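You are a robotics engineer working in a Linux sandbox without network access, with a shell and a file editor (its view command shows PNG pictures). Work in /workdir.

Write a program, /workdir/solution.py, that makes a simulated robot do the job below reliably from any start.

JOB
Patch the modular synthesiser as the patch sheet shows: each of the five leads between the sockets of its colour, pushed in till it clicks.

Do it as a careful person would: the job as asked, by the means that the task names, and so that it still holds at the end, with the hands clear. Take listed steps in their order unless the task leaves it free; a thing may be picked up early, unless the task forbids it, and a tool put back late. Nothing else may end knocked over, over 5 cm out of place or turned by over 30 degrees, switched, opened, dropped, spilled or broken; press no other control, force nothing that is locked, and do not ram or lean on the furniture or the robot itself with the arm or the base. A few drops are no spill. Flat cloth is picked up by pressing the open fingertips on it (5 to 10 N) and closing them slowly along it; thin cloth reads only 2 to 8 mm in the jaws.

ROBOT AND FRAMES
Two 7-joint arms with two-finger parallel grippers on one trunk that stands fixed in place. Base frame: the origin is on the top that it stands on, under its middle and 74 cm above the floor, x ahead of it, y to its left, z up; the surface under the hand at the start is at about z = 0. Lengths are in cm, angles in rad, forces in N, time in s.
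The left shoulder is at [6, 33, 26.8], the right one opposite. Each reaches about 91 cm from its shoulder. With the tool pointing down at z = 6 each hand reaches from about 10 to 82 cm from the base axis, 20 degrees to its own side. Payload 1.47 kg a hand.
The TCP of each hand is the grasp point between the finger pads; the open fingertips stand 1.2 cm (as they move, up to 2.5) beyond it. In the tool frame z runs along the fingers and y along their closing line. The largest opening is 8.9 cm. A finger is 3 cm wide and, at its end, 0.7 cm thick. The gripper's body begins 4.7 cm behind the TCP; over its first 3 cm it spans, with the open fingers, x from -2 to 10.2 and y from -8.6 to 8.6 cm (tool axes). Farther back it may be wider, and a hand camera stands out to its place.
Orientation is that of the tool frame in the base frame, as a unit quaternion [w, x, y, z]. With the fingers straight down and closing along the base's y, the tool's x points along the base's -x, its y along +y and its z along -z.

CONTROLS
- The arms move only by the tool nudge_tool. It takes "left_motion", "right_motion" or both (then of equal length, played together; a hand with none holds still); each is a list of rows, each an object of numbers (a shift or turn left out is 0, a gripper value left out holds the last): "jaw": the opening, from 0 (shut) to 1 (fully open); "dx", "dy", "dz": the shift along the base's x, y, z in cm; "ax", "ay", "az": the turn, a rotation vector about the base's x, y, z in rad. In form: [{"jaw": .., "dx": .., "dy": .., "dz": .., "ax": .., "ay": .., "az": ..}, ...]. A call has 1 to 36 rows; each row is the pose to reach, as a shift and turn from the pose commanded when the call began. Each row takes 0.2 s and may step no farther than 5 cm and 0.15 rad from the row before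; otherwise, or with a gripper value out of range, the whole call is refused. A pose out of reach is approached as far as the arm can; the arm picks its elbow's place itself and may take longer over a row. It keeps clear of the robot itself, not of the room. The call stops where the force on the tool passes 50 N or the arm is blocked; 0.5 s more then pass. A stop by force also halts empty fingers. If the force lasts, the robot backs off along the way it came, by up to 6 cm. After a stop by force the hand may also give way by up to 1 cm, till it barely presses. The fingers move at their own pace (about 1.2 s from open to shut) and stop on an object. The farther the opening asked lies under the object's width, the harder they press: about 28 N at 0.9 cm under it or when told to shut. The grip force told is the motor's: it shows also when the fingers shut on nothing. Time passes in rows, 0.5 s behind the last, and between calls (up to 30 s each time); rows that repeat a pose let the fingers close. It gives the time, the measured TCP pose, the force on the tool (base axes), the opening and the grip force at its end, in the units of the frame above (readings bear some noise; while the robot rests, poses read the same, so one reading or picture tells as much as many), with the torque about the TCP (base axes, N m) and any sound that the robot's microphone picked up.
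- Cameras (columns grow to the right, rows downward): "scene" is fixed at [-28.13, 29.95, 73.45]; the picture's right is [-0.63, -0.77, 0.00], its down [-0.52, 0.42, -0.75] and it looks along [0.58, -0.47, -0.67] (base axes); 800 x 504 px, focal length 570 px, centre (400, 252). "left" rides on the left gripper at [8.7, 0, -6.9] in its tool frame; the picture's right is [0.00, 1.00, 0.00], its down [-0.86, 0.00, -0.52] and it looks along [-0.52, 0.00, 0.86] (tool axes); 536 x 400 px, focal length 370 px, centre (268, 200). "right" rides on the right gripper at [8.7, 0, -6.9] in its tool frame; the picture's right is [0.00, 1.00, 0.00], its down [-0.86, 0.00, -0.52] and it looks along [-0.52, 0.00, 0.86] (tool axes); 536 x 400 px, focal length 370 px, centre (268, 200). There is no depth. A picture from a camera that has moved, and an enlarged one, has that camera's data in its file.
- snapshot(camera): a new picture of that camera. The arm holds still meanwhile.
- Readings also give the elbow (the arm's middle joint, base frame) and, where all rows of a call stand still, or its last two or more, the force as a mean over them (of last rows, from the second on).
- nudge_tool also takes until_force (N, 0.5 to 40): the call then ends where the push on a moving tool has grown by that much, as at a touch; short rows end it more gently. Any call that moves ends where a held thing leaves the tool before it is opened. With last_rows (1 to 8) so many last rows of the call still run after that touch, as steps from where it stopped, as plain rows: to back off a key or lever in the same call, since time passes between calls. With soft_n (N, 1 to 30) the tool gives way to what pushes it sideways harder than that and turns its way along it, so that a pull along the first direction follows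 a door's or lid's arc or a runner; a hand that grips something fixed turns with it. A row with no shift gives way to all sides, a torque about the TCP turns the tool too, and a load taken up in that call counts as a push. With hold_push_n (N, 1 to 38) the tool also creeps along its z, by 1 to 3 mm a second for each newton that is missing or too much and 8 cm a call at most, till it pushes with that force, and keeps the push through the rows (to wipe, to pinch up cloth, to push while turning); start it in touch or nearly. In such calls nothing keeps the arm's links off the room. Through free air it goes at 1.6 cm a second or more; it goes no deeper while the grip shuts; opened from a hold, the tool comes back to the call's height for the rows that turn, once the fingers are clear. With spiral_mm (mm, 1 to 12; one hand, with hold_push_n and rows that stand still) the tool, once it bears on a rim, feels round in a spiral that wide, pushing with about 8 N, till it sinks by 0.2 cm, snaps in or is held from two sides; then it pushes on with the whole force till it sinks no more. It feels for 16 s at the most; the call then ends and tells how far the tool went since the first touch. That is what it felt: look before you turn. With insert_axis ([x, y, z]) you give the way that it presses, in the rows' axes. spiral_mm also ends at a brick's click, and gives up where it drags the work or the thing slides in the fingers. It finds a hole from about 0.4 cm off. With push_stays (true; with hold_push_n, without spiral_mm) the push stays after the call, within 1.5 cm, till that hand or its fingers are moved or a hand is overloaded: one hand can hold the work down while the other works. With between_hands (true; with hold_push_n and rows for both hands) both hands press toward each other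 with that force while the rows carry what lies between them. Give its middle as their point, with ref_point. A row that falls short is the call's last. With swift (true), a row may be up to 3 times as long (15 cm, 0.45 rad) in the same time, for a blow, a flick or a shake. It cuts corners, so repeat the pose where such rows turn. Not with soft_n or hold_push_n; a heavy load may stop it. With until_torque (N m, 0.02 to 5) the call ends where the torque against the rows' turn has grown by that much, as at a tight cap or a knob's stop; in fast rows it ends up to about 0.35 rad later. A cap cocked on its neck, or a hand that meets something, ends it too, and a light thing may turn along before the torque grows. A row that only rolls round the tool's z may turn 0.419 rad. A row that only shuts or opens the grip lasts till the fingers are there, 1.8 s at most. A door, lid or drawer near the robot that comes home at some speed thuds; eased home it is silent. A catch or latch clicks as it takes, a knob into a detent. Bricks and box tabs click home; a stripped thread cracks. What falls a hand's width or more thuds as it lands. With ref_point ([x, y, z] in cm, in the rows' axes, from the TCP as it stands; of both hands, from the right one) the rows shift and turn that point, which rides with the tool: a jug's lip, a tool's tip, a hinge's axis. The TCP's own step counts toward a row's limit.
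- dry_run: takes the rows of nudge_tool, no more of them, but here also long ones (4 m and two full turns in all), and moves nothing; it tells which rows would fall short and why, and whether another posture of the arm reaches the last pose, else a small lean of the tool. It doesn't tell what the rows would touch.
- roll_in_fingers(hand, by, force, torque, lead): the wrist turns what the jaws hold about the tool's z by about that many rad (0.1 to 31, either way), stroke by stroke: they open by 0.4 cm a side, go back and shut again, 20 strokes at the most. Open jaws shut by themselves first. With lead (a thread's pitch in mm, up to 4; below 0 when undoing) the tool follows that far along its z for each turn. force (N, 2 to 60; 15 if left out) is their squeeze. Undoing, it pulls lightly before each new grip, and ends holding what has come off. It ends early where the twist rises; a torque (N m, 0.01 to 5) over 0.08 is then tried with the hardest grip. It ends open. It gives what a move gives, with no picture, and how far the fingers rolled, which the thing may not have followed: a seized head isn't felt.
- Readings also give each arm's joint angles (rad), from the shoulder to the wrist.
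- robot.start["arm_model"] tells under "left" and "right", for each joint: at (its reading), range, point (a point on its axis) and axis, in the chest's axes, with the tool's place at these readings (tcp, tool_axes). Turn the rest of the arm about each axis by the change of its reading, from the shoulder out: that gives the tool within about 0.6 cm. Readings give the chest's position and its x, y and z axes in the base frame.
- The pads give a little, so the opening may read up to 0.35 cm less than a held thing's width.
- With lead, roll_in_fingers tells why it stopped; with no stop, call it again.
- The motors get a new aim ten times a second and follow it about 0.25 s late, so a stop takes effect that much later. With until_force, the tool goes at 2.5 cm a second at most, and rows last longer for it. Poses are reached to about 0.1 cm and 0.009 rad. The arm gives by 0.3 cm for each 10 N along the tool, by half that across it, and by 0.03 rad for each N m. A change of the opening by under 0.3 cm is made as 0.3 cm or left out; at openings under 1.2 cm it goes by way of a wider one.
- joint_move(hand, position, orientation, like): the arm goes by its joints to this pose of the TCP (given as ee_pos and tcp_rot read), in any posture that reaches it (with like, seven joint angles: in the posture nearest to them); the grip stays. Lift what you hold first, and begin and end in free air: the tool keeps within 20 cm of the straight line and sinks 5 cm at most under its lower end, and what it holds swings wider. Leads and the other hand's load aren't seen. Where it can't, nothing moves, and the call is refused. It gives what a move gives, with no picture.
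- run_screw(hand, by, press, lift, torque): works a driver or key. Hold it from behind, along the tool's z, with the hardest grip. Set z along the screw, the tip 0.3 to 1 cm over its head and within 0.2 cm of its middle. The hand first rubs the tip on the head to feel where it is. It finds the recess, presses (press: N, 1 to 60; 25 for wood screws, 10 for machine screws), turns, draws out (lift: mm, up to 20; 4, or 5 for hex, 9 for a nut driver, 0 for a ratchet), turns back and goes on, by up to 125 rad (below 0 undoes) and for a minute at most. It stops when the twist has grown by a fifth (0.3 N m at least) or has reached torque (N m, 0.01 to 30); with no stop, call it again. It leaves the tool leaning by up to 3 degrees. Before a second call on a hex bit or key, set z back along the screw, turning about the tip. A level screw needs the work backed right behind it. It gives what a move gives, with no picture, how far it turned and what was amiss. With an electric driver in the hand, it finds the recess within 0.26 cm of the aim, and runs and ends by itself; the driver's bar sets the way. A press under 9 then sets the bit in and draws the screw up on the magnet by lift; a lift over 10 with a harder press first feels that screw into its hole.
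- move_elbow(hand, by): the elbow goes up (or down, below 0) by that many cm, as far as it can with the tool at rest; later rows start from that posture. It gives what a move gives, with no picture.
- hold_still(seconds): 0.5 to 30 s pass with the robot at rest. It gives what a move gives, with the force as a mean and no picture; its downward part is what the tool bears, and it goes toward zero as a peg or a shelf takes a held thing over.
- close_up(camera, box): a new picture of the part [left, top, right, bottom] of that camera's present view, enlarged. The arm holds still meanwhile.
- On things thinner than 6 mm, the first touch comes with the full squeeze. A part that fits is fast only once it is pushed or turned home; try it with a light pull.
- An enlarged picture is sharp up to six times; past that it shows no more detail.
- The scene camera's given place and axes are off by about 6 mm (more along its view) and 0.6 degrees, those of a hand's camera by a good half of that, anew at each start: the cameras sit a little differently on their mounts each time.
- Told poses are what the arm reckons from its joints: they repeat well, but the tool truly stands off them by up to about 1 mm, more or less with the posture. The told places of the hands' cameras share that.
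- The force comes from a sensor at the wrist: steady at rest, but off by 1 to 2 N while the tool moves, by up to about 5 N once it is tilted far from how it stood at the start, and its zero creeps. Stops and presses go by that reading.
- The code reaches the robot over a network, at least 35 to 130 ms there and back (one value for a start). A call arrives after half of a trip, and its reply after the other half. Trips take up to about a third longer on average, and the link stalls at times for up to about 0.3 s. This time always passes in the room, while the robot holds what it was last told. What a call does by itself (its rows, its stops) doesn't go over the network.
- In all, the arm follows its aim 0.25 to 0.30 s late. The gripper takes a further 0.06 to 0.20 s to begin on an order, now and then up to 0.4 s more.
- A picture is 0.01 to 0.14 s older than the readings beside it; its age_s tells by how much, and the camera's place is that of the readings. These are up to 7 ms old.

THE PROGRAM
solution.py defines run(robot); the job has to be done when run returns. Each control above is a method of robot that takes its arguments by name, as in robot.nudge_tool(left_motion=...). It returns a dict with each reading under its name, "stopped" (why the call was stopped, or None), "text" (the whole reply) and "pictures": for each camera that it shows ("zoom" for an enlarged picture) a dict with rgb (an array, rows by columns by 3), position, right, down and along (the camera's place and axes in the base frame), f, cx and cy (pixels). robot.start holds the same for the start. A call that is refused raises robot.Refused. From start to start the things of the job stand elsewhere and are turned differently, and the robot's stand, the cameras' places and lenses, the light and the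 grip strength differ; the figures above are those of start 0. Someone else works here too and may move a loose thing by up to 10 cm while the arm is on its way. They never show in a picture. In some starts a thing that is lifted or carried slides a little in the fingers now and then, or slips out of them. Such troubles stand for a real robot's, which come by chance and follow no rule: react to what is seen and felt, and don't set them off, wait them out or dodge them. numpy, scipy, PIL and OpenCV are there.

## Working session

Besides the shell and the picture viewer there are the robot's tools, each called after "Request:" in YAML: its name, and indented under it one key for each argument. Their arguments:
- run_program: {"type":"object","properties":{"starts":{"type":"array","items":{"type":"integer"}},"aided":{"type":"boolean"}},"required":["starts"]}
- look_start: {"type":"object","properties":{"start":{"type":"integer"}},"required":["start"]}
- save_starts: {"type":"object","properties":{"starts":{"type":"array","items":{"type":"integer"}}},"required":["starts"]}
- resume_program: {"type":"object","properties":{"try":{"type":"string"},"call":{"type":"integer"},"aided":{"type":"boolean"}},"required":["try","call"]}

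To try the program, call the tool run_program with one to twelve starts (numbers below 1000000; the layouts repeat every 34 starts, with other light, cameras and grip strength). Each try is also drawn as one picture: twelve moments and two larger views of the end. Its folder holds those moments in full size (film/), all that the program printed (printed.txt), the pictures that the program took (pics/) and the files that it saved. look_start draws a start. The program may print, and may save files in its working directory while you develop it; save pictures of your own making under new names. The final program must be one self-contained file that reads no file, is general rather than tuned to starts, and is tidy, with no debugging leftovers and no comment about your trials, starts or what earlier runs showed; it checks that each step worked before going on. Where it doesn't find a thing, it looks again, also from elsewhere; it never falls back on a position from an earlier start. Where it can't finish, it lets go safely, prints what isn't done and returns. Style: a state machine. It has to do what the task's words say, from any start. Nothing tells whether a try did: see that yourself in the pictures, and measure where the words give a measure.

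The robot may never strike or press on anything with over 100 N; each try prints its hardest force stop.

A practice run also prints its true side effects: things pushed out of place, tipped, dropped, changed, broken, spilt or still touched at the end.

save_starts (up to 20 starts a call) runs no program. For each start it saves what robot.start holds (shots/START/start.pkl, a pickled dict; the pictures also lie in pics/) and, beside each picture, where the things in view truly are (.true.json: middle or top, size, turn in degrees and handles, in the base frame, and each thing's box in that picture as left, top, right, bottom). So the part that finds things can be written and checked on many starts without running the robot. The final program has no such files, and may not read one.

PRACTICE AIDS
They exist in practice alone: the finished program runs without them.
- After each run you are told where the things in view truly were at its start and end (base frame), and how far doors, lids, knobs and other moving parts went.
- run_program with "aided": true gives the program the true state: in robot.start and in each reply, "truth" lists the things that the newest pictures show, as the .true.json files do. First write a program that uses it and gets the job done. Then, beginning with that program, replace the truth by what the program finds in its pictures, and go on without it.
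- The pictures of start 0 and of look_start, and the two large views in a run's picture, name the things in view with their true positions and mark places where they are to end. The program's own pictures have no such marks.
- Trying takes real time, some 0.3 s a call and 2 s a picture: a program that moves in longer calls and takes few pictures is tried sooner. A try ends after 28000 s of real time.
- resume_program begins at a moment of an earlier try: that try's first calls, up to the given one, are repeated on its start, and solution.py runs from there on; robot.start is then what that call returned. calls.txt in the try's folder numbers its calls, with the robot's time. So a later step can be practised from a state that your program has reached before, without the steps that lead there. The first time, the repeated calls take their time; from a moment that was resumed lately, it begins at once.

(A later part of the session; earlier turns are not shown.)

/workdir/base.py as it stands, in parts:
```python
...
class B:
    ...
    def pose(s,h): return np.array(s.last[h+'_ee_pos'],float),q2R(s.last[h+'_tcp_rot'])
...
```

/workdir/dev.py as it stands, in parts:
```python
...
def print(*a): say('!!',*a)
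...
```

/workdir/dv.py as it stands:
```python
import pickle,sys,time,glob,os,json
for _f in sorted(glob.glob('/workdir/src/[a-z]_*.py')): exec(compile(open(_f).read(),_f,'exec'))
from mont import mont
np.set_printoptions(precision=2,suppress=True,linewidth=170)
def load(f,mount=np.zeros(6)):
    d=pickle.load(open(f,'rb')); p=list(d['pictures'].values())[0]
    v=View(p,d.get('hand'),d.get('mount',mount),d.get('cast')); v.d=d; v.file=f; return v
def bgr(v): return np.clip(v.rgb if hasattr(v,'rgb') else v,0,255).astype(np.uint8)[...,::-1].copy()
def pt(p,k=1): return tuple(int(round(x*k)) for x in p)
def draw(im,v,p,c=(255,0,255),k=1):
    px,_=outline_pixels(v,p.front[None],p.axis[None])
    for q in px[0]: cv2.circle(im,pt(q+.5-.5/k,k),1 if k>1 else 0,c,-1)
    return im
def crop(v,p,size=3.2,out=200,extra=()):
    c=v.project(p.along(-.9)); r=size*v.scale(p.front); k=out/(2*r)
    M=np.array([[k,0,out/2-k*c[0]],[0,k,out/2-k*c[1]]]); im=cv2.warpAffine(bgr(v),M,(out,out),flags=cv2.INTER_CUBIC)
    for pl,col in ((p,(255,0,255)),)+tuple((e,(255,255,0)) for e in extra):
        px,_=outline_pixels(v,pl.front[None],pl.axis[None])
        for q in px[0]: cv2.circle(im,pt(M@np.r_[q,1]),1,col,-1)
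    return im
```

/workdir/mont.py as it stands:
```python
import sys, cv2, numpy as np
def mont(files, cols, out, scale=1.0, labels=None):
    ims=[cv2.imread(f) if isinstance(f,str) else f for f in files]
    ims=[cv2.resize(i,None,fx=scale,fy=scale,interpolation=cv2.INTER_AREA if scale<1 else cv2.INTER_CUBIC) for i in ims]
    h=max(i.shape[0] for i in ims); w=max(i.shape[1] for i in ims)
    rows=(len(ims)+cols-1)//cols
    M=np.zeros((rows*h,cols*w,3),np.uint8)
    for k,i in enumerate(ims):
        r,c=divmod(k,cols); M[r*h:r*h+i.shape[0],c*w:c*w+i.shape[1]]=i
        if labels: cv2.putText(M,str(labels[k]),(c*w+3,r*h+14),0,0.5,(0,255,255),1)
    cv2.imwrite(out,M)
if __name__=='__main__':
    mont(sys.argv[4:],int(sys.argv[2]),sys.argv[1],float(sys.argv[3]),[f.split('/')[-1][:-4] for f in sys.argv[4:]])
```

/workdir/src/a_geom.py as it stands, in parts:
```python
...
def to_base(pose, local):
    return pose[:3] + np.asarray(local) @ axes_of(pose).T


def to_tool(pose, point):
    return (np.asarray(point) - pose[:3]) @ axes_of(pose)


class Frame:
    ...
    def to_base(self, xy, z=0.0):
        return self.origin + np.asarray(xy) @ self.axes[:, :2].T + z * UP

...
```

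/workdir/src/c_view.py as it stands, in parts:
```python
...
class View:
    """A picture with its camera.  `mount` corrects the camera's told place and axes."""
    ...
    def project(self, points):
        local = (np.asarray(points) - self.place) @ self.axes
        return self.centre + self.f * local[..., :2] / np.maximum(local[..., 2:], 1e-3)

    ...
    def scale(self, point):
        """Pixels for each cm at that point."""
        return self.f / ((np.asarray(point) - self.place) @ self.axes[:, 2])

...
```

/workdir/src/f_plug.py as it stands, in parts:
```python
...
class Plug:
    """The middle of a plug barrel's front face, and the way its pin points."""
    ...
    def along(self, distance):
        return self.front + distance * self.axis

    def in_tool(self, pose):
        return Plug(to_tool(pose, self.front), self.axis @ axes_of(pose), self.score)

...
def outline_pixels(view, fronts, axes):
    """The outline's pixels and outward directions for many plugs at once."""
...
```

Request:
run_program:
  starts: [21,1,4,19]
  aided: true

```text
start 21: the program ran to its end; ended at 441 s after 257 calls; force stops 0; side effects: mini yellow b is still touched; mini yellow a is still touched; picture: runs/018_start21/film.png
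truly, at the start (base frame, cm): red mini lead middle [42.3, -34.2, 0.3]; red mini plug middle [33.0, -32.5, 0.6], turned -88.0 degrees; red mini plug middle [33.1, -36.7, 0.6], turned -88.0 degrees; yellow mini lead middle [40.1, 14.3, 0.3]; yellow mini plug middle [31.1, 17.4, 0.6], turned -96.0 degrees; yellow mini plug middle [30.7, 13.2, 0.6], turned -96.0 degrees; green mini lead middle [31.0, -39.7, 0.3]; green mini plug middle [22.3, -43.6, 0.6], turned -53.0 degrees; green mini plug middle [24.9, -46.9, 0.6], turned -53.0 degrees; blue mini lead middle [20.7, 21.8, 0.3]; blue mini plug middle [12.2, 26.1, 0.6], turned -104.0 degrees; blue mini plug middle [11.2, 22.0, 0.6], turned -104.0 degrees; white mini lead middle [41.9, 30.9, 0.3]; white mini plug middle [34.0, 36.1, 0.6], turned -111.0 degrees; white mini plug middle [32.5, 32.2, 0.6], turned -111.0 degrees; patch sheet middle [44.0, -9.7, 14.7], turned -92.0 degrees
truly, at the end (base frame, cm): red mini lead middle [26.9, -0.3, 14.9]; red mini plug middle [26.9, -3.4, 5.8], turned 16.0 degrees; red mini plug middle [27.6, 1.5, 5.7], turned -160.0 degrees; yellow mini lead middle [28.0, -7.5, 21.5]; yellow mini plug middle [26.3, 0.8, 31.3], turned -180.0 degrees; yellow mini plug middle [26.3, -8.3, 6.2], turned 23.0 degrees; green mini lead middle [31.0, -39.7, 0.3]; green mini plug middle [22.3, -43.6, 0.6], turned -53.0 degrees; green mini plug middle [24.9, -46.9, 0.6], turned -53.0 degrees; blue mini lead middle [20.7, 21.8, 0.3]; blue mini plug middle [12.2, 26.1, 0.6], turned -104.0 degrees; blue mini plug middle [11.2, 22.0, 0.6], turned -104.0 degrees; white mini lead middle [41.9, 30.9, 0.3]; white mini plug middle [34.0, 36.1, 0.6], turned -111.0 degrees; white mini plug middle [32.5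, 32.0, 0.6], turned -109.0 degrees; oscillator knob middle [30.2, -8.9, 5.5], turned to 150.0 degrees (shut 0.0, open 300.0)
truly, parts that move: noise knob turns from 0 (shut) to 300 (open) degrees: 0 at the start, 0 to 0 on the way, 0 at the end; envelope knob turns from 0 (shut) to 300 (open) degrees: 70 at the start, 70 to 70 on the way, 70 at the end; oscillator knob turns from 0 (shut) to 300 (open) degrees: 150 at the start, 150 to 150 on the way, 150 at the end; sequencer knob turns from 0 (shut) to 300 (open) degrees: 190 at the start, 190 to 190 on the way, 190 at the end; clock knob turns from 0 (shut) to 300 (open) degrees: 110 at the start, 110 to 110 on the way, 110 at the end
END 2 troubles 5

start 1: the program ran to its end; ended at 489 s after 265 calls; force stops 0; side effects: mini yellow b is still touched; mini yellow a is still touched; mini yellow lead is still touched; picture: runs/018_start1/film.png
truly, at the start (base frame, cm): red mini lead middle [28.4, -29.1, 0.3]; red mini plug middle [18.9, -29.3, 0.6], turned -76.0 degrees; red mini plug middle [19.9, -33.4, 0.6], turned -76.0 degrees; yellow mini lead middle [32.8, 12.3, 0.3]; green mini lead middle [43.0, -49.0, 0.3]; green mini plug middle [34.2, -45.4, 0.6], turned -99.0 degrees; green mini plug middle [33.6, -49.6, 0.6], turned -99.0 degrees; blue mini lead middle [21.9, 21.8, 0.3]; white mini lead middle [40.7, 30.4, 0.3]; white mini plug middle [33.6, 36.6, 0.6], turned -119.0 degrees; white mini plug middle [31.6, 33.0, 0.6], turned -119.0 degrees; patch sheet middle [43.8, -13.7, 14.7], turned -89.0 degrees; filter knob middle [30.6, -15.9, 5.5], turned to 220.0 degrees (shut 0.0, open 300.0); noise knob middle [30.6, -20.9, 5.5], turned to 0.0 degrees (shut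 0.0, open 300.0); envelope knob middle [30.6, -10.9, 5.5], turned to 70.0 degrees (shut 0.0, open 300.0); oscillator knob middle [30.6, -5.9, 5.5], turned to 150.0 degrees (shut 0.0, open 300.0)
truly, at the end (base frame, cm): red mini lead middle [32.4, -34.9, 0.4]; red mini plug middle [23.2, -28.4, 0.6], turned -104.0 degrees; red mini plug middle [25.7, -45.6, 0.7], turned -51.0 degrees; yellow mini lead middle [28.6, -5.3, 21.9]; yellow mini plug middle [26.5, 3.1, 31.2], turned -180.0 degrees; yellow mini plug middle [25.6, -6.4, 9.1], turned 66.0 degrees; green mini lead middle [43.0, -49.0, 0.3]; green mini plug middle [34.2, -45.4, 0.6], turned -99.0 degrees; green mini plug middle [33.6, -49.6, 0.6], turned -99.0 degrees; blue mini lead middle [21.9, 21.8, 0.3]; blue mini plug middle [12.5, 21.0, 0.6], turned -72.0 degrees; blue mini plug middle [13.8, 17.0, 0.6], turned -72.0 degrees; white mini lead middle [21.4, -13.9, 14.9]; white mini plug middle [21.6, -15.9, 5.7], turned 65.0 degrees; white mini plug middle [21.6, -10.9, 5.8], turned -161.0 degrees; oscillator knob middle [30.5, -5.9, 5.5], turned to 150.0 degrees (shut 0.0, open 300.0)
truly, parts that move: filter knob turns from 0 (shut) to 300 (open) degrees: 220 at the start, 220 to 220 on the way, 220 at the end; noise knob turns from 0 (shut) to 300 (open) degrees: 0 at the start, 0 to 0 on the way, 0 at the end; envelope knob turns from 0 (shut) to 300 (open) degrees: 70 at the start, 70 to 70 on the way, 70 at the end; oscillator knob turns from 0 (shut) to 300 (open) degrees: 150 at the start, 150 to 150 on the way, 150 at the end; clock knob turns from 0 (shut) to 300 (open) degrees: 110 at the start, 110 to 110 on the way, 110 at the end; sequencer knob turns from 0 (shut) to 300 (open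) degrees: 190 at the start, 190 to 190 on the way, 190 at the end
END 2 troubles 5

start 4: the program ran to its end; ended at 190 s after 112 calls; force stops 0; side effects: none; picture: runs/018_start4/film.png
truly, at the start (base frame, cm): red mini lead middle [18.1, -14.7, 0.3]; red mini plug middle [10.1, -9.6, 0.6], turned -109.0 degrees; red mini plug middle [8.7, -13.6, 0.6], turned -109.0 degrees; yellow mini lead middle [21.8, 21.7, 0.3]; yellow mini plug middle [13.4, 26.2, 0.6], turned -106.0 degrees; yellow mini plug middle [12.3, 22.2, 0.6], turned -106.0 degrees; green mini lead middle [26.8, -24.3, 0.3]; green mini plug middle [17.8, -21.2, 0.6], turned -96.0 degrees; green mini plug middle [17.4, -25.4, 0.6], turned -96.0 degrees; blue mini lead middle [29.9, 33.0, 0.3]; blue mini plug middle [20.6, 31.2, 0.6], turned -67.0 degrees; blue mini plug middle [22.2, 27.4, 0.6], turned -67.0 degrees; white mini lead middle [26.3, 41.0, 0.3]; white mini plug middle [18.4, 46.2, 0.6], turned -111.0 degrees; patch sheet middle [42.5, -1.0, 14.7], turned -91.0 degrees; filter knob middle [29.1, -9.8, 5.5], turned to 220.0 degrees (shut 0.0, open 300.0)
truly, at the end (base frame, cm): red mini lead middle [16.9, -14.6, 1.4]; red mini plug middle [15.3, -0.8, 0.8], turned 84.0 degrees; red mini plug middle [16.5, -28.0, 0.9], turned -37.0 degrees; yellow mini lead middle [21.8, 21.7, 0.3]; yellow mini plug middle [13.4, 26.2, 0.6], turned -106.0 degrees; yellow mini plug middle [12.3, 22.2, 0.6], turned -106.0 degrees; green mini lead middle [26.8, -24.3, 0.3]; green mini plug middle [17.8, -21.2, 0.6], turned -96.0 degrees; green mini plug middle [17.4, -25.4, 0.6], turned -96.0 degrees; blue mini lead middle [29.9, 33.0, 0.3]; blue mini plug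 middle [20.6, 31.2, 0.6], turned -67.0 degrees; blue mini plug middle [22.2, 27.4, 0.6], turned -67.0 degrees; white mini lead middle [26.3, 41.0, 0.3]; white mini plug middle [18.4, 46.2, 0.6], turned -111.0 degrees; white mini plug middle [16.9, 42.3, 0.6], turned -111.0 degrees; noise knob middle [28.7, -14.8, 5.5], turned to 0.0 degrees (shut 0.0, open 300.0)
truly, parts that move: filter knob turns from 0 (shut) to 300 (open) degrees: 220 at the start, 220 to 220 on the way, 220 at the end; noise knob turns from 0 (shut) to 300 (open) degrees: 0 at the start, 0 to 0 on the way, 0 at the end; envelope knob turns from 0 (shut) to 300 (open) degrees: 70 at the start, 70 to 70 on the way, 70 at the end; oscillator knob turns from 0 (shut) to 300 (open) degrees: 150 at the start, 150 to 150 on the way, 150 at the end; sequencer knob turns from 0 (shut) to 300 (open) degrees: 190 at the start, 190 to 190 on the way, 190 at the end; clock knob turns from 0 (shut) to 300 (open) degrees: 110 at the start, 110 to 110 on the way, 110 at the end
END 0 troubles 5

start 19: the program ran to its end; ended at 881 s after 687 calls; force stops 0; side effects: mini white b is still touched; picture: runs/018_start19/film.png
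truly, at the start (base frame, cm): red mini lead middle [39.2, -21.5, 0.3]; red mini plug middle [31.7, -15.7, 0.6], turned -115.0 degrees; red mini plug middle [29.9, -19.4, 0.6], turned -115.0 degrees; yellow mini lead middle [28.0, 30.8, 0.3]; yellow mini plug middle [19.6, 35.1, 0.6], turned -104.0 degrees; yellow mini plug middle [18.5, 31.0, 0.6], turned -104.0 degrees; green mini lead middle [19.4, -24.4, 0.3]; green mini plug middle [11.7, -18.8, 0.6], turned -114.0 degrees; green mini plug middle [10.1, -22.6, 0.6], turned -114.0 degrees; blue mini lead middle [36.1, 45.1, 0.3]; blue mini plug middle [26.9, 42.6, 0.6], turned -62.0 degrees; blue mini plug middle [28.9, 38.9, 0.6], turned -62.0 degrees; white mini lead middle [39.1, 53.8, 0.3]; white mini plug middle [29.6, 54.2, 0.6], turned -80.0 degrees; white mini plug middle [30.4, 50.1, 0.6], turned -80.0 degrees; patch sheet middle [43.5, 7.8, 14.7], turned -87.0 degrees
truly, at the end (base frame, cm): red mini lead middle [26.6, 19.2, 14.4]; red mini plug middle [24.9, 22.1, 5.7], turned -155.0 degrees; red mini plug middle [24.3, 17.2, 5.8], turned 12.0 degrees; yellow mini lead middle [28.0, 30.8, 0.3]; yellow mini plug middle [19.6, 35.1, 0.6], turned -104.0 degrees; yellow mini plug middle [18.5, 31.0, 0.6], turned -104.0 degrees; green mini lead middle [19.4, -24.4, 0.3]; green mini plug middle [11.7, -18.8, 0.6], turned -114.0 degrees; green mini plug middle [10.1, -22.6, 0.6], turned -114.0 degrees; blue mini lead middle [36.1, 45.1, 0.3]; blue mini plug middle [26.9, 42.6, 0.6], turned -62.0 degrees; blue mini plug middle [28.9, 38.9, 0.6], turned -62.0 degrees; white mini lead middle [21.3, 22.8, 38.7]; white mini plug middle [22.7, 22.2, 22.6], turned 42.0 degrees; white mini plug middle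 [22.1, 30.8, 49.9], turned -180.0 degrees; sequencer knob middle [28.3, 16.7, 5.5], turned to 190.0 degrees (shut 0.0, open 300.0)
truly, parts that move: noise knob turns from 0 (shut) to 300 (open) degrees: 0 at the start, 0 to 0 on the way, 0 at the end; clock knob turns from 0 (shut) to 300 (open) degrees: 110 at the start, 110 to 110 on the way, 110 at the end; oscillator knob turns from 0 (shut) to 300 (open) degrees: 150 at the start, 150 to 150 on the way, 150 at the end; envelope knob turns from 0 (shut) to 300 (open) degrees: 70 at the start, 70 to 70 on the way, 70 at the end; sequencer knob turns from 0 (shut) to 300 (open) degrees: 190 at the start, 190 to 190 on the way, 190 at the end; filter knob turns from 0 (shut) to 300 (open) degrees: 220 at the start, 220 to 220 on the way, 220 at the end
END 2 troubles 5
```

```bash
cd /workdir; for s in 21 1; do echo "=== $s"; cut -c1-170 runs/018_start$s/log.txt | grep -v "^CHOOSE" | head -75; done
```

```text
=== 21
SURVEY #0 t=0 real=0 None left 
   [ 25.43 -10.95   0.  ] -8.233849797993761 {('red', 'green')} {'red': [([32.0, -37.0], 'green'), ([32.0, -33.0],)], 'yellow': [([30.0, 13.0],), ([30.0, 17.0],)], 'green
PICK #47 t=82 real=124 red right (0, 0)
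   #50 refine_lying 0.72 [ 32.09 -32.58   0.48] [-1.   -0.05  0.01] err [-0.01 -0.03 -0.12] tilt 90/90
   #52 refine_lying 0.71 [ 32.11 -32.53   0.49] [-1.   -0.02  0.03] err [ 0.01 -0.01 -0.14] tilt 92/90
CATCH #59 t=116 real=197 red right 
   #69 plug_in_air 0.72 [ 23.18 -14.12  21.8 ] [ 0.06 -0.08 -1.  ] err [ 0.02 -0.25 -0.  ] tilt 6/4
   #71 plug_in_air 0.74 [ 23.18 -14.13  21.79] [ 0.06 -0.08 -0.99] err [ 0.03 -0.25 -0.01] tilt 6/4
INSERT_FIRST #75 t=137 real=252 red right 
   #79 held_plug 0.54 [0.01 0.05 3.3 ] [0.37 0.01 0.93] err [ 0.22  0.07 -0.43] tilt 0/2
   #81 held_plug 0.54 [0.04 0.06 3.3 ] [0.39 0.01 0.92] err [ 0.16  0.03 -0.4 ] tilt 2/3
   #82 stopped in row 4 (left hand): the force on the tool changed by as much as w [] [('left', [27.55, 2.6, 9.57], [0.1, -0.3, 0.6], 1.24)]
   #83 stopped in row 5 (left hand): it sank and bears again, or is held from two  ['heard: snap'] [('left', [27.68, 3.26, 7.82], [-0.5, -0.4, 1.4], 1.16)]
TAKE #87 t=163 real=332 red right 
   #94 plug_in_air 0.76 [27.62 -9.08 23.74] [-0.01 -0.85 -0.52] err [ 0.03 -0.31 -0.09] tilt 59/60
INSERT_SECOND #103 t=187 real=388 red right 
   #107 held_plug 0.54 [-0.07 -0.02  3.15] [0.28 0.01 0.96] err [-0.04 -0.04  0.25] tilt 1/2
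   #109 held_plug 0.54 [-0.1  -0.04  3.21] [0.31 0.01 0.95] err [-0.15 -0.03  0.25] tilt 3/1
   #111 stopped in row 5 (left hand): it sank and bears again, or is held from two  [] [('left', [26.79, -4.32, 7.72], [0.2, 0.0, 1.5], 1.16)]
   #112  ['heard: snap'] [('left', [26.79, -4.33, 7.72], [-2.8, 5.2, 16.9], 1.16)]
PICK #116 t=210 real=458 white left (0, 0)
   #120 refine_lying 0.80 [32.07 32.29  0.05] [-0.89  0.36 -0.27] err [ 0.38 -0.24 -0.31] tilt 75/90
   #122 refine_lying 0.76 [31.93 32.34  0.2 ] [-0.93  0.37 -0.04] err [ 0.26 -0.2  -0.37] tilt 88/90
!! PICK: the left hand does not hold the white plug
RECOVER #127 t=229 real=484 white left 
SEARCH #133 t=240 real=501 white left 
   [ 25.37 -10.96   0.  ] -8.3293130371325 {('red', 'green')} {'red': [], 'yellow': [([30.0, 17.0],), ([30.0, 13.0],)], 'green': [([22.0, -44.0],), ([24.0, -48.0],)], 'bl
PICK #146 t=259 real=528 white left (0, 0)
   #149 refine_lying 0.79 [32.01 32.3   0.11] [-0.89  0.36 -0.27] err [ 0.32 -0.22 -0.25] tilt 74/90
   #151 refine_lying 0.71 [32.12 32.25  0.08] [-0.93  0.37 -0.06] err [ 0.45 -0.28 -0.46] tilt 87/90
!! PICK: the left hand does not hold the white plug
RECOVER #156 t=274 real=549 white left 
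SEARCH #162 t=286 real=565 white left 
   [ 25.33 -10.94   0.  ] -8.336010326499297 {('red', 'green')} {'red': [], 'yellow': [([30.0, 13.0],), ([30.0, 17.0],)], 'green': [([22.0, -44.0],), ([24.0, -48.0],)], '
PICK #175 t=304 real=595 white left (0, 0)
   #178 refine_lying 0.82 [32.03 32.2   0.06] [-0.9   0.35 -0.27] err [ 0.34 -0.21 -0.3 ] tilt 74/90
   #180 refine_lying 0.67 [32.06 32.18  0.1 ] [-0.93  0.35 -0.09] err [ 0.4  -0.24 -0.42] tilt 85/90
!! PICK: the left hand does not hold the white plug
RECOVER #185 t=321 real=618 white left 
SEARCH #191 t=332 real=636 white left 
   [ 25.35 -10.96   0.  ] -8.327224474897148 {('red', 'green')} {'red': [], 'yellow': [([30.0, 13.0],), ([30.0, 17.0],)], 'green': [([22.0, -44.0],), ([24.0, -48.0],)], '
PICK #204 t=351 real=665 yellow left (0, 0)
   #208 refine_lying 0.78 [30.32 17.4   0.51] [-0.99  0.12 -0.  ] err [ 0.11 -0.1  -0.09] tilt 90/90
   #210 refine_lying 0.76 [30.34 17.39  0.49] [-0.99  0.12  0.02] err [ 0.14 -0.11 -0.13] tilt 91/90
CATCH #217 t=385 real=724 yellow left 
   #226 plug_in_air 0.72 [21.04  1.6  21.72] [-0.04  0.09 -1.  ] err [-0.02  0.02  0.02] tilt 6/5
   #228 plug_in_air 0.68 [21.    1.6  21.67] [-0.06  0.08 -0.99] err [-0.04  0.02 -0.04] tilt 6/5
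INSERT_FIRST #232 t=410 real=768 yellow left 
   #236 held_plug 0.51 [0.16 0.06 3.4 ] [0.35 0.   0.94] err [ 0.28  0.   -0.41] tilt 2/2
   #238 held_plug 0.53 [0.09 0.05 3.48] [0.33 0.   0.94] err [ 0.24  0.08 -0.33] tilt 1/4
   #240 stopped in row 5 (right hand): it sank and bears again, or is held from two [] [('right', [26.33, -9.66, 8.92], [-0.4, -0.9, 2.1], 1.16)]
   #241  [] [('right', [26.44, -9.58, 8.79], [-6.7, -6.3, 20.2], 1.21)]
   #242  [] [('right', [26.41, -9.6, 8.7], [-7.6, -5.2, 19.2], 1.21)]
!! INSERT_FIRST: the yellow plug does not click in
RECOVER #243 t=424 real=807 yellow left 
INSERT_FIRST #246 t=427 real=814 yellow left 
   #250 held_plug 0.53 [-0.05  0.06  3.48] [0.32 0.01 0.95] err [ 0.1   0.08 -0.1 ] tilt 1/5
   #252 held_plug 0.51 [-0.12  0.06  3.58] [0.33 0.01 0.94] err [-0.05 -0.02  0.02] tilt 1/5
   #254 stopped in row 5 (right hand): it sank and bears again, or is held from two [] [('right', [26.35, -9.6, 8.72], [-0.4, -0.5, 0.7], 1.16)]
   #255  [] [('right', [26.4, -9.57, 8.55], [-8.5, -6.6, 20.3], 1.16)]
   #256  [] [('right', [26.42, -9.58, 8.46], [-7.5, -5.7, 18.7], 1.16)]
!! INSERT_FIRST: the yellow plug does not click in
END 2 {0: 'red', 1: 'red'} 441.2 854.0000555515289
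=== 1
SURVEY #0 t=0 real=0 None left 
   [26.12 -8.54  0.  ] -0.1822193642194503 set() {'red': [([19.0, -34.0],), ([18.0, -30.0],)], 'yellow': [([23.0, 15.0],), ([22.0, 11.0],)], 'green': [([33.0, -45.0],), (
CLEAR #47 t=81 real=126 red right (0, -25)
   #50 refine_lying 0.79 [ 19.04 -33.58   0.53] [-0.97 -0.24  0.04] err [ 0.02  0.04 -0.11] tilt 92/90
   #52 refine_lying 0.74 [ 19.06 -33.59   0.42] [-0.97 -0.26  0.02] err [ 0.03  0.04 -0.19] tilt 91/90
PICK #62 t=110 real=182 red right (0, -8)
   #65 refine_lying 0.62 [ 27.41 -34.59   0.53] [-0.8  -0.6  -0.02] err [-0.07  0.05 -0.05] tilt 89/90
   #67 refine_lying 0.71 [ 27.48 -34.58   0.47] [-0.8  -0.6   0.03] err [-0.    0.06 -0.16] tilt 92/90
   #73 stopped in row 9 (right hand): the force on the tool changed by as much as  [] [('right', [24.82, -35.39, 20.62], [0.5, 0.1, -0.3], 0.36)]
!! PICK: the red lead is caught
RECOVER #74 t=132 real=227 red right 
   #76  ['heard: thud'] [('right', [24.77, -35.48, 20.58], [0.2, 0.1, 0.0], 2.6)]
SEARCH #80 t=143 real=245 red right 
   [26.04 -8.38  0.  ] -0.09868593872567345 set() {'red': [([20.0, -31.0],), ([22.0, -28.0], 'red')], 'yellow': [([23.0, 15.0],), ([22.0, 11.0],)], 'green': [([33.0, -49.
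CLEAR #91 t=159 real=272 red right (0, -25)
   #94 refine_lying 0.77 [ 19.62 -31.13   0.62] [-1.   -0.01  0.05] err [ 0.02  0.07 -0.13] tilt 93/87
   #96 refine_lying 0.70 [ 19.63 -31.17   0.49] [-1.   -0.04  0.  ] err [ 0.03  0.06 -0.21] tilt 90/87
PICK #106 t=193 real=336 white left (0, 0)
   #110 refine_lying 0.73 [31.13 33.22  0.13] [-0.84  0.47 -0.27] err [ 0.28 -0.2  -0.23] tilt 74/90
   #112 refine_lying 0.66 [31.19 33.16  0.09] [-0.87  0.49 -0.08] err [ 0.37 -0.28 -0.44] tilt 86/90
!! PICK: the left hand does not hold the white plug
RECOVER #117 t=212 real=363 white left 
SEARCH #123 t=223 real=375 white left 
   [26.08 -8.51  0.  ] -0.38694817643690815 set() {'red': [([25.0, -46.0],)], 'yellow': [([23.0, 15.0],), ([23.0, 11.0],)], 'green': [([33.0, -49.0],), ([33.0, -45.0],)],
PICK #142 t=248 real=421 white left (0, 0)
   #145 refine_lying 0.78 [30.96 33.3   0.38] [-0.87  0.49 -0.03] err [ 0.14 -0.04 -0.2 ] tilt 88/90
   #147 refine_lying 0.73 [31.01 33.26  0.24] [-0.87  0.49 -0.02] err [ 0.2  -0.08 -0.34] tilt 89/90
CATCH #154 t=282 real=489 white left 
   #163 plug_in_air 0.65 [22.65  4.   21.51] [ 0.04  0.08 -1.  ] err [0.01 0.03 0.01] tilt 5/4
   #165 plug_in_air 0.67 [22.65  4.01 21.5 ] [ 0.05  0.09 -1.  ] err [ 0.01  0.04 -0.  ] tilt 6/4
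INSERT_FIRST #169 t=301 real=534 white left 
   #173 held_plug 0.22 [0.27 0.02 3.28] [ 0.36 -0.    0.93] err [ 0.38  0.03 -0.45] tilt 1/3
   #175 held_plug 0.28 [0.26 0.01 3.27] [ 0.36 -0.01  0.93] err [ 0.42  0.03 -0.53] tilt 0/3
   #177 stopped in row 5 (right hand): it sank and bears again, or is held from two ['heard: snap'] [('right', [22.67, -17.13, 7.97], [0.3, -0.4, 1.0], 1.16)]
TAKE #181 t=327 real=611 white left 
   #188 plug_in_air 0.53 [21.64 -5.61 23.78] [ 0.03  0.84 -0.55] err [ 0.01  0.04 -0.23] tilt 57/61
INSERT_SECOND #197 t=350 real=663 white left 
   #201 held_plug 0.27 [0.27 0.   3.1 ] [ 0.34 -0.01  0.94] err [-0.15  0.01  0.2 ] tilt 5/6
   #203 held_plug 0.31 [0.26 0.01 3.1 ] [ 0.37 -0.02  0.93] err [-0.13  0.05  0.19] tilt 2/1
   #205 stopped in row 5 (right hand): it sank and bears again, or is held from two ['heard: snap'] [('right', [21.68, -10.06, 7.68], [-0.8, 0.2, 1.7], 1.16)]
PICK #209 t=368 real=708 yellow left (0, 0)
   #215 refine_lying 0.80 [22.9  15.12  0.46] [-1.    0.09 -0.03] err [ 0.1  -0.06 -0.12] tilt 88/90
   #217 refine_lying 0.74 [22.93 15.08  0.41] [-1.    0.07  0.01] err [ 0.13 -0.09 -0.19] tilt 90/90
CATCH #224 t=405 real=760 yellow left 
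   #233 plug_in_air 0.72 [20.73  3.93 21.57] [-0.06  0.06 -1.  ] err [-0.02  0.07 -0.03] tilt 5/5
   #235 plug_in_air 0.69 [20.73  3.93 21.57] [-0.06  0.06 -1.  ] err [-0.02  0.07 -0.03] tilt 5/5
INSERT_FIRST #239 t=430 real=802 yellow left 
   #243 held_plug 0.44 [0.18 0.02 3.41] [0.35 0.   0.94] err [ 0.44  0.02 -0.67] tilt 2/2
   #245 held_plug 0.50 [0.13 0.03 3.45] [0.36 0.01 0.93] err [ 0.42 -0.07 -0.54] tilt 1/3
   #246 stopped in row 4 (right hand): the force on the tool changed by as much as  [] [('right', [27.44, -6.53, 9.87], [0.2, -0.6, -0.1], 1.2)]
   #247  [] [('right', [27.82, -6.94, 9.42], [3.9, 1.1, 7.5], 1.2)]
!! INSERT_FIRST: the yellow plug does not click in
RECOVER #248 t=455 real=870 yellow left 
INSERT_FIRST #251 t=458 real=879 yellow left 
   #255 held_plug 0.25 [-0.39 -0.04  3.44] [ 0.36 -0.01  0.93] err [ 0.11 -0.05 -0.27] tilt 0/8
   #257 held_plug 0.36 [-0.36 -0.05  3.45] [ 0.42 -0.02  0.91] err [ 0.08  0.01 -0.21] tilt 4/8
   #259  [] [('right', [27.93, -7.44, 8.46], [4.5, -0.5, 7.8], 1.16)]
   #260  [] [('right', [28.2, -7.55, 7.74], [6.6, -6.1, 16.5], 1.16)]
   #261  [] [('right', [28.18, -7.48, 7.71], [1.5, -5.4, 25.8], 1.16)]
!! INSERT_FIRST: the yellow plug does not click in
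RECOVER #262 t=486 real=985 yellow left 
!! RECOVER: the right hand fell short
END 2 {10: 'white', 9: 'white'} 488.6 997.0837004184723
```

```bash
cd /workdir && for s in 4 19; do echo "=== $s"; cut -c1-170 runs/018_start$s/log.txt | grep -v "^CHOOSE" | head -42; done; tail -12 runs/018_start19/log.txt | cut -c1-170; grep -c . runs/018_start19/log.txt; grep '!!' runs/018_start19/log.txt
```

```text
=== 4
SURVEY #0 t=0 real=0 None left 
   [24.99 -2.06  0.  ] -3.439485730470958 set() {'red': [([8.0, -13.0], 'white'), ([9.0, -9.0],)], 'yellow': [([13.0, 26.0], 'white'), ([11.0, 22.0],)], 'green': [([16.0,
PICK #46 t=82 real=122 red right (0, 0)
   #51 refine_lying 0.68 [ 9.2  -9.34  0.54] [-0.94  0.33  0.01] err [-0.05 -0.04 -0.07] tilt 91/90
   #53 refine_lying 0.70 [ 9.24 -9.34  0.46] [-0.94  0.33  0.02] err [-0.01 -0.04 -0.15] tilt 91/90
   #59 stopped in row 9 (right hand): the force on the tool changed by as much as  [] [('right', [12.08, -8.79, 18.49], [0.3, -0.1, -1.1], 0.31)]
!! PICK: the red lead is caught
RECOVER #60 t=108 real=174 red right 
SEARCH #68 t=120 real=194 red right 
   [25.05 -1.99  0.  ] -3.3845781083723723 set() {'red': [([6.0, -20.0],), ([15.0, 0.0], 'white')], 'yellow': [([13.0, 26.0], 'white'), ([11.0, 22.0],)], 'green': [([16.0
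CLEAR #87 t=150 real=247 red right (0, -38)
   #91 refine_lying 0.79 [  5.88 -20.24   0.46] [-0.97 -0.24 -0.04] err [-0.05 -0.02 -0.1 ] tilt 88/90
   #93 refine_lying 0.78 [  5.88 -20.23   0.3 ] [-0.97 -0.22 -0.06] err [-0.04 -0.03 -0.24] tilt 87/90
   #99 stopped in row 8 (right hand): the force on the tool changed by as much as  [] [('right', [15.78, -25.77, 6.19], [0.0, 2.2, -0.8], 1.15)]
!! CLEAR: the red lead is caught
RECOVER #100 t=177 real=299 red right 
!! RECOVER: the right hand fell short
RECOVER #104 t=182 real=309 red right 
!! RECOVER: the right hand fell short
RECOVER #108 t=186 real=314 red right 
!! RECOVER: the right hand fell short
END 0 {} 189.6 319.3856534957886
=== 19
SURVEY #0 t=0 real=0 None left 
   [23.    9.76  0.  ] -7.066487279450852 set() {'red': [([29.0, -19.0],), ([31.0, -15.0],)], 'yellow': [([19.0, 35.0],), ([18.0, 31.0],)], 'green': [([9.0, -22.0], 'whit
PICK #45 t=80 real=122 red right (0, 0)
   #49 refine_lying 0.74 [ 29.07 -19.11   0.47] [-0.9   0.43 -0.03] err [-0.02 -0.1  -0.1 ] tilt 88/90
   #51 refine_lying 0.76 [ 29.09 -19.13   0.49] [-0.9   0.43  0.02] err [-0.   -0.12 -0.13] tilt 91/90
CATCH #58 t=115 real=192 red right 
   #67 plug_in_air 0.72 [20.55 -2.56 21.74] [-0.06 -0.06 -1.  ] err [ 0.   -0.1  -0.06] tilt 5/5
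   #69 plug_in_air 0.69 [20.53 -2.56 21.76] [-0.06 -0.07 -1.  ] err [-0.01 -0.1  -0.05] tilt 5/5
INSERT_FIRST #73 t=140 real=253 red right 
   #77 held_plug 0.54 [ 0.21 -0.03  3.12] [ 0.36 -0.01  0.93] err [ 0.52 -0.   -0.62] tilt 1/2
   #79 held_plug 0.55 [ 0.23 -0.02  3.09] [ 0.37 -0.01  0.93] err [ 0.53  0.08 -0.71] tilt 1/2
   #80 stopped in row 4 (left hand): the force on the tool changed by as much as w [] [('left', [25.39, 22.91, 9.63], [0.1, 0.1, 1.0], 1.22)]
   #81  [] [('left', [24.94, 22.57, 9.29], [2.9, -1.6, 8.5], 1.15)]
!! INSERT_FIRST: the red plug does not click in
RECOVER #82 t=166 real=342 red right 
INSERT_FIRST #85 t=169 real=352 red right 
   #89 held_plug 0.42 [-0.08  0.03  2.9 ] [0.23 0.01 0.97] err [ 0.63 -0.01 -0.8 ] tilt 8/11
   #91 held_plug 0.51 [-0.07  0.03  2.88] [0.19 0.01 0.98] err [ 0.7   0.04 -0.75] tilt 3/3
   #92 stopped in row 4 (left hand): the force on the tool changed by as much as w [] [('left', [25.2, 22.69, 9.65], [-0.5, 0.1, 1.4], 1.15)]
   #93  [] [('left', [25.08, 22.18, 9.03], [4.0, -2.2, 8.0], 1.15)]
!! INSERT_FIRST: the red plug does not click in
RECOVER #94 t=194 real=440 red right 
INSERT_FIRST #97 t=197 real=449 red right 
INSERT_FIRST #101 t=201 real=466 red right 
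INSERT_FIRST #105 t=205 real=480 red right 
INSERT_FIRST #109 t=209 real=495 red right 
INSERT_FIRST #113 t=213 real=511 red right 
INSERT_FIRST #117 t=217 real=523 red right 
INSERT_FIRST #121 t=221 real=536 red right 
INSERT_FIRST #125 t=225 real=550 red right 
INSERT_FIRST #129 t=229 real=565 red right 
INSERT_FIRST #133 t=233 real=580 red right 
INSERT_FIRST #137 t=237 real=594 red right 
INSERT_FIRST #141 t=240 real=608 red right 
INSERT_FIRST #145 t=245 real=624 red right 
INSERT_FIRST #149 t=249 real=638 red right 
INSERT_FIRST #153 t=253 real=653 red right 
INSERT_FIRST #157 t=257 real=667 red right 
INSERT_FIRST #161 t=261 real=682 red right 
INSERT_FIRST #165 t=265 real=698 red right 
INSERT_FIRST #169 t=269 real=711 red right 
INSERT_FIRST #173 t=273 real=721 red right 
   #641 stopped in row 5 (left hand): it sank and bears again, or is held from two  [] [('left', [24.23, 16.34, 8.1], [0.1, -0.7, 2.5], 1.22)]
   #642  ['heard: snap'] [('left', [24.25, 16.44, 7.7], [0.7, 2.8, 7.8], 1.22)]
CHOOSE #646 t=804 real=2389 red right 
PICK #646 t=804 real=2389 white left (0, 0)
   #649 refine_lying 0.91 [29.58 50.05  0.36] [-0.98 -0.18 -0.05] err [ 0.07  0.1  -0.2 ] tilt 87/90
   #651 refine_lying 0.80 [29.59 50.05  0.37] [-0.98 -0.17 -0.02] err [ 0.08  0.1  -0.22] tilt 89/90
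CATCH #658 t=839 real=2460 white left 
!! CATCH: the white plug is not to be seen
RECOVER #669 t=855 real=2504 white left 
CATCH #676 t=867 real=2522 white left 
!! CATCH: the white plug is not to be seen
END 2 {0: 'red', 1: 'red'} 880.5 2542.7681295871735
173
!! INSERT_FIRST: the red plug does not click in
!! INSERT_FIRST: the red plug does not click in
!! INSERT_FIRST: the red plug does not click in
!! CATCH: the white plug is not to be seen
!! CATCH: the white plug is not to be seen
```

```bash
cd /workdir && cat >> dv.py <<'E'
def truth_plugs(v,c=None):
    return [t for t in v.d['truth'] if t['name']==(c or v.d['colour'])+' mini plug']
def logline(D,n,what):
    import re
    for l in open(D+'/log.txt'):
        m=re.match(r'\s+#(\d+) %s (\S+) \[(.*?)\] \[(.*?)\]'%what,l)
        if m and int(m.group(1))==n: return Plug([float(x) for x in m.group(3).split()],[float(x) for x in m.group(4).split()],float(m.group(2)))
E
cat > t18.py <<'E'
from dv import *
ims=[]
for s,n in [(21,79),(21,109),(21,238),(1,175),(1,245),(19,79),(19,91),(1,257)]:
    D='runs/018_start%d'%s; v=load(glob.glob(D+'/v%03d_*'%n)[0]); pose=v.d['pose'][v.d['hand']]; w=v.in_tool(pose)
    p=logline(D,n,'held_plug'); T=min((to_tool(pose,t['centre']) for t in truth_plugs(v)),key=np.linalg.norm)
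    t=Plug(T+.9*p.axis,p.axis); ims.append(crop(w,Plug(p.along(.8),p.axis),2.0,400,[])*0+0); 
    c=w.project(p.along(0)); r=2.0*w.scale(p.front); k=400/(2*r)
    M=np.array([[k,0,200-k*c[0]],[0,k,200-k*c[1]]]); im=cv2.warpAffine(bgr(w),M,(400,400),flags=cv2.INTER_CUBIC)
    im=(255*(im/255.)**.6).astype(np.uint8)
    for pl,col in((p,(255,0,255)),(t,(255,255,0))):
        for q in outline_pixels(w,pl.front[None],pl.axis[None])[0][0]: cv2.circle(im,pt(M@np.r_[q,1]),1,col,-1)
    ims[-1]=im; print(s,n,t.front,w.scale(p.front),v.f)
cv2.imwrite('tmp/a.png',np.vstack([np.hstack(ims[:4]),np.hstack(ims[4:])]))
E
python t18.py
```

```text
21 79 [-0.21 -0.01  3.73] 56.1514037671268 758.3
21 109 [ 0.04 -0.01  2.96] 56.54708531129948 766.1
21 238 [-0.15 -0.03  3.81] 56.55677296808815 766.1
1 175 [-0.16 -0.02  3.8 ] 59.94280690498161 758.3
1 245 [-0.29  0.1   3.99] 59.558620068652175 765.0
19 79 [-0.3 -0.1  3.8] 60.10637404908005 754.4
19 91 [-0.77 -0.01  3.63] 60.38945149651392 756.2
1 257 [-0.44 -0.06  3.66] 59.77554817444382 783.1
```

View /workdir/tmp/a.png

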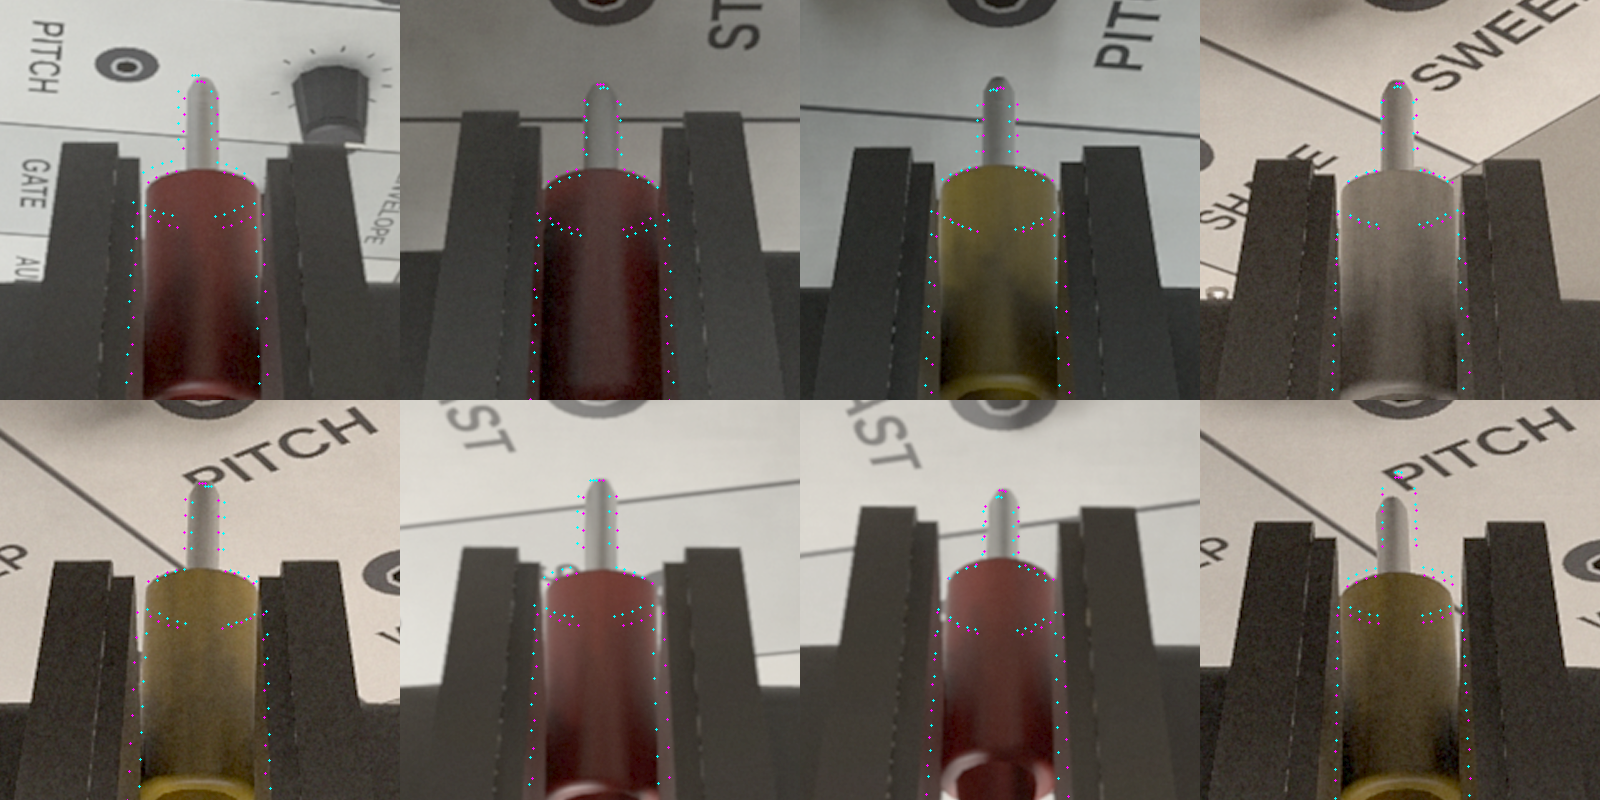

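```bash
cd /workdir && ls runs/018_start19/pics | grep scene.png | head -5; ls runs/018_start1/pics | grep scene.png | tr '\n' ' '; cat > t19.py <<'E'
from dv import *
def scene(D,k):
    f=sorted(glob.glob(D+'/pics/*_scene.png'))[k]; j=json.load(open(f[:-3]+'json')); im=cv2.imread(f)
    return im,j
if __name__=='__main__':
    im,j=scene('runs/018_start19',2); print(j)
    a=cv2.resize(im[0:330,230:560],None,fx=2.4,fy=2.4,interpolation=cv2.INTER_CUBIC)
    v=load(glob.glob('runs/018_start19/v067*')[0]); w=load(glob.glob('runs/018_start19/v069*')[0])
    b=np.vstack([cv2.resize(bgr(v),(530,396)),cv2.resize(bgr(w),(530,396))])
    cv2.imwrite('tmp/a.png',np.hstack([a,b]))
E
python t19.py
```

```text
000_scene.png
074_scene.png
092_scene.png
103_scene.png
106_scene.png
000_scene.png 078_scene.png 093_scene.png 100_scene.png 112_scene.png 130_scene.png 142_scene.png 148_scene.png 168_scene.png 182_scene.png 198_scene.png 211_scene.png 228_scene.png 240_scene.png 256_scene.png 272_scene.png 282_scene.png 285_scene.png 297_scene.png 300_scene.png {'position': [-24.85, -24.16, 92.09], 'right': [0.5077, -0.8615, 0.0], 'down': [-0.7011, -0.4132, -0.5811], 'along': [0.5006, 0.295, -0.8138], 'f': 645.7, 'cx': 400.0, 'cy': 252.0, 'age_s': 0.031}
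```

View /workdir/tmp/a.png

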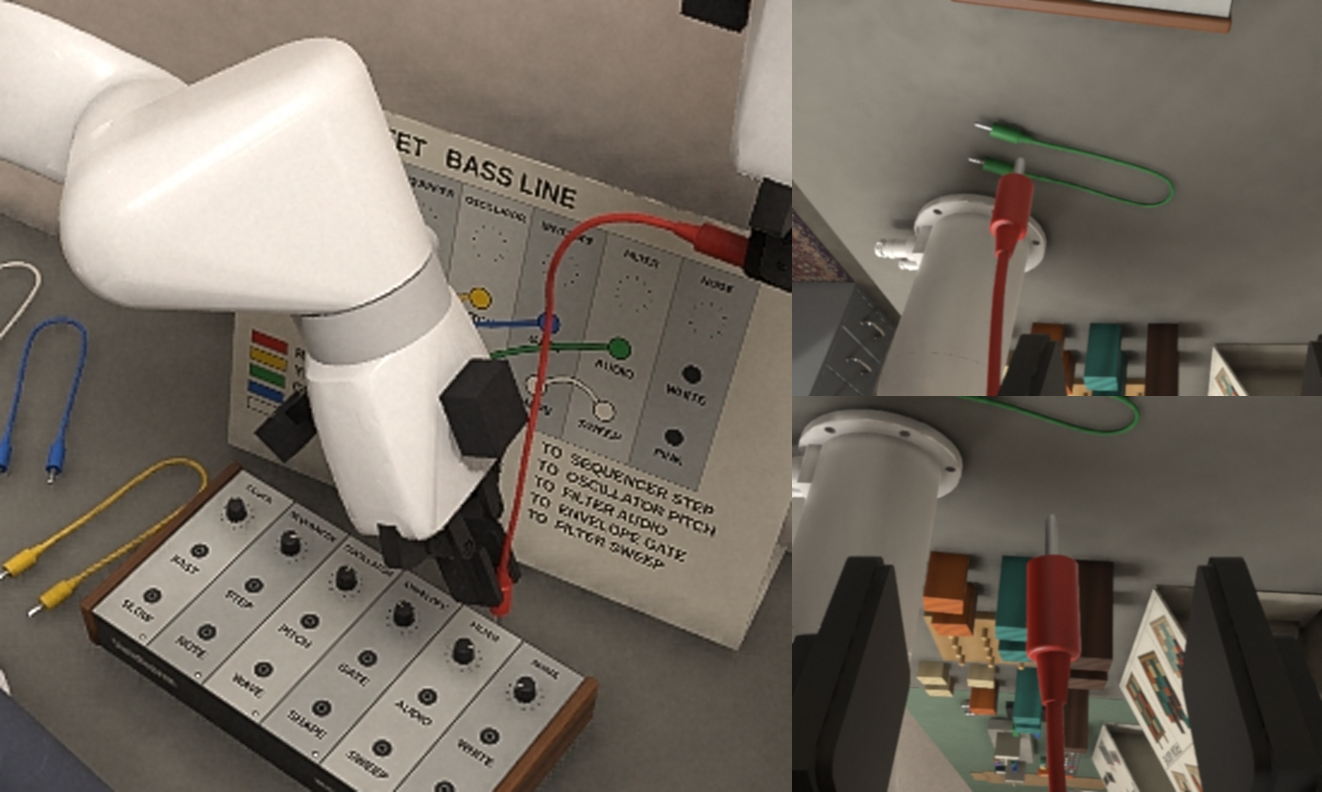

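```bash
cd /workdir && cat > t20.py <<'E'
from t19 import *
import types
m=sys.modules['solmod']=types.ModuleType('solmod')
for k,v in list(globals().items()):
    if isinstance(v,type): setattr(m,k,v)
def job(f): return pickle.load(open(f,'rb'))[0]
def sceneview(D,k):
    im,j=scene(D,k); j['rgb']=im[...,::-1]; return View(j,'scene')
def states(D):
    """scene index -> job file"""
    out=[];L=[l.split() for l in open(D+'/log.txt') if l[:1].isupper() and '#' in l.split()[1]]
    for a,b in zip(L,L[1:]):
        if a[0] not in('CHOOSE','SURVEY'): out.append((a[0],D+'/job%03d.pk'%int(b[1][1:])))
    return out
if __name__=='__main__':
    ims=[]
    for D,k in [('runs/018_start19',2),('runs/018_start21',2),('runs/018_start21',3),('runs/018_start1',2),('runs/018_start4',1),('runs/018_start21',4)]:
        v=sceneview(D,k); name,f=states(D)[k-1]; j=job(f); h=j.holder if name=='PICK' else j.inserter; pose=j.arms.pose[h]; print(name,pose, to_tool(pose,v.place))
        c=v.project(to_base(pose,(0,0,-8))); r=16*v.scale(pose[:3]); K=520/(2*r)
        M=np.array([[K,0,260-K*c[0]],[0,K,260-K*c[1]]]); im=cv2.warpAffine(bgr(v),M,(520,520),flags=cv2.INTER_CUBIC)
        for x in(-6,-4,-2,0,8.7):
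            for z in(0,-4,-8,-12,-16):
                if x==8.7 and z: continue
                cv2.circle(im,pt(M@np.r_[v.project(to_base(pose,(x,0,z if x<8 else -6.9))),1]),2,(0,0,255) if x else (0,255,0),-1)
        ims.append(im)
    cv2.imwrite('tmp/a.png',np.vstack([np.hstack(ims[:3]),np.hstack(ims[3:])]))
E
python t20.py
```

```text
CATCH [20.68 -1.47 24.77 91.39 25.45 -4.3 ] [-48.42 -49.8  -47.91]
CATCH [ 22.95 -12.91  24.79 448.73  26.88   3.55] [-14.52 -29.88 -54.21]
INSERT_FIRST [ 27.77   5.81  25.77 448.44  27.16  -0.79] [-31.25 -38.13 -42.11]
PICK [  24.82  -35.39   20.62 -502.63   -5.15   -0.2 ] [ 57.68 -33.94 -17.69]
PICK [ 12.08  -8.79  18.49 160.66   0.45   0.08] [ 31.74  12.5  -82.8 ]
TAKE [ 27.6   -6.83  25.97 269.69 -43.51   0.75] [ 32.09  38.15 -40.74]
```

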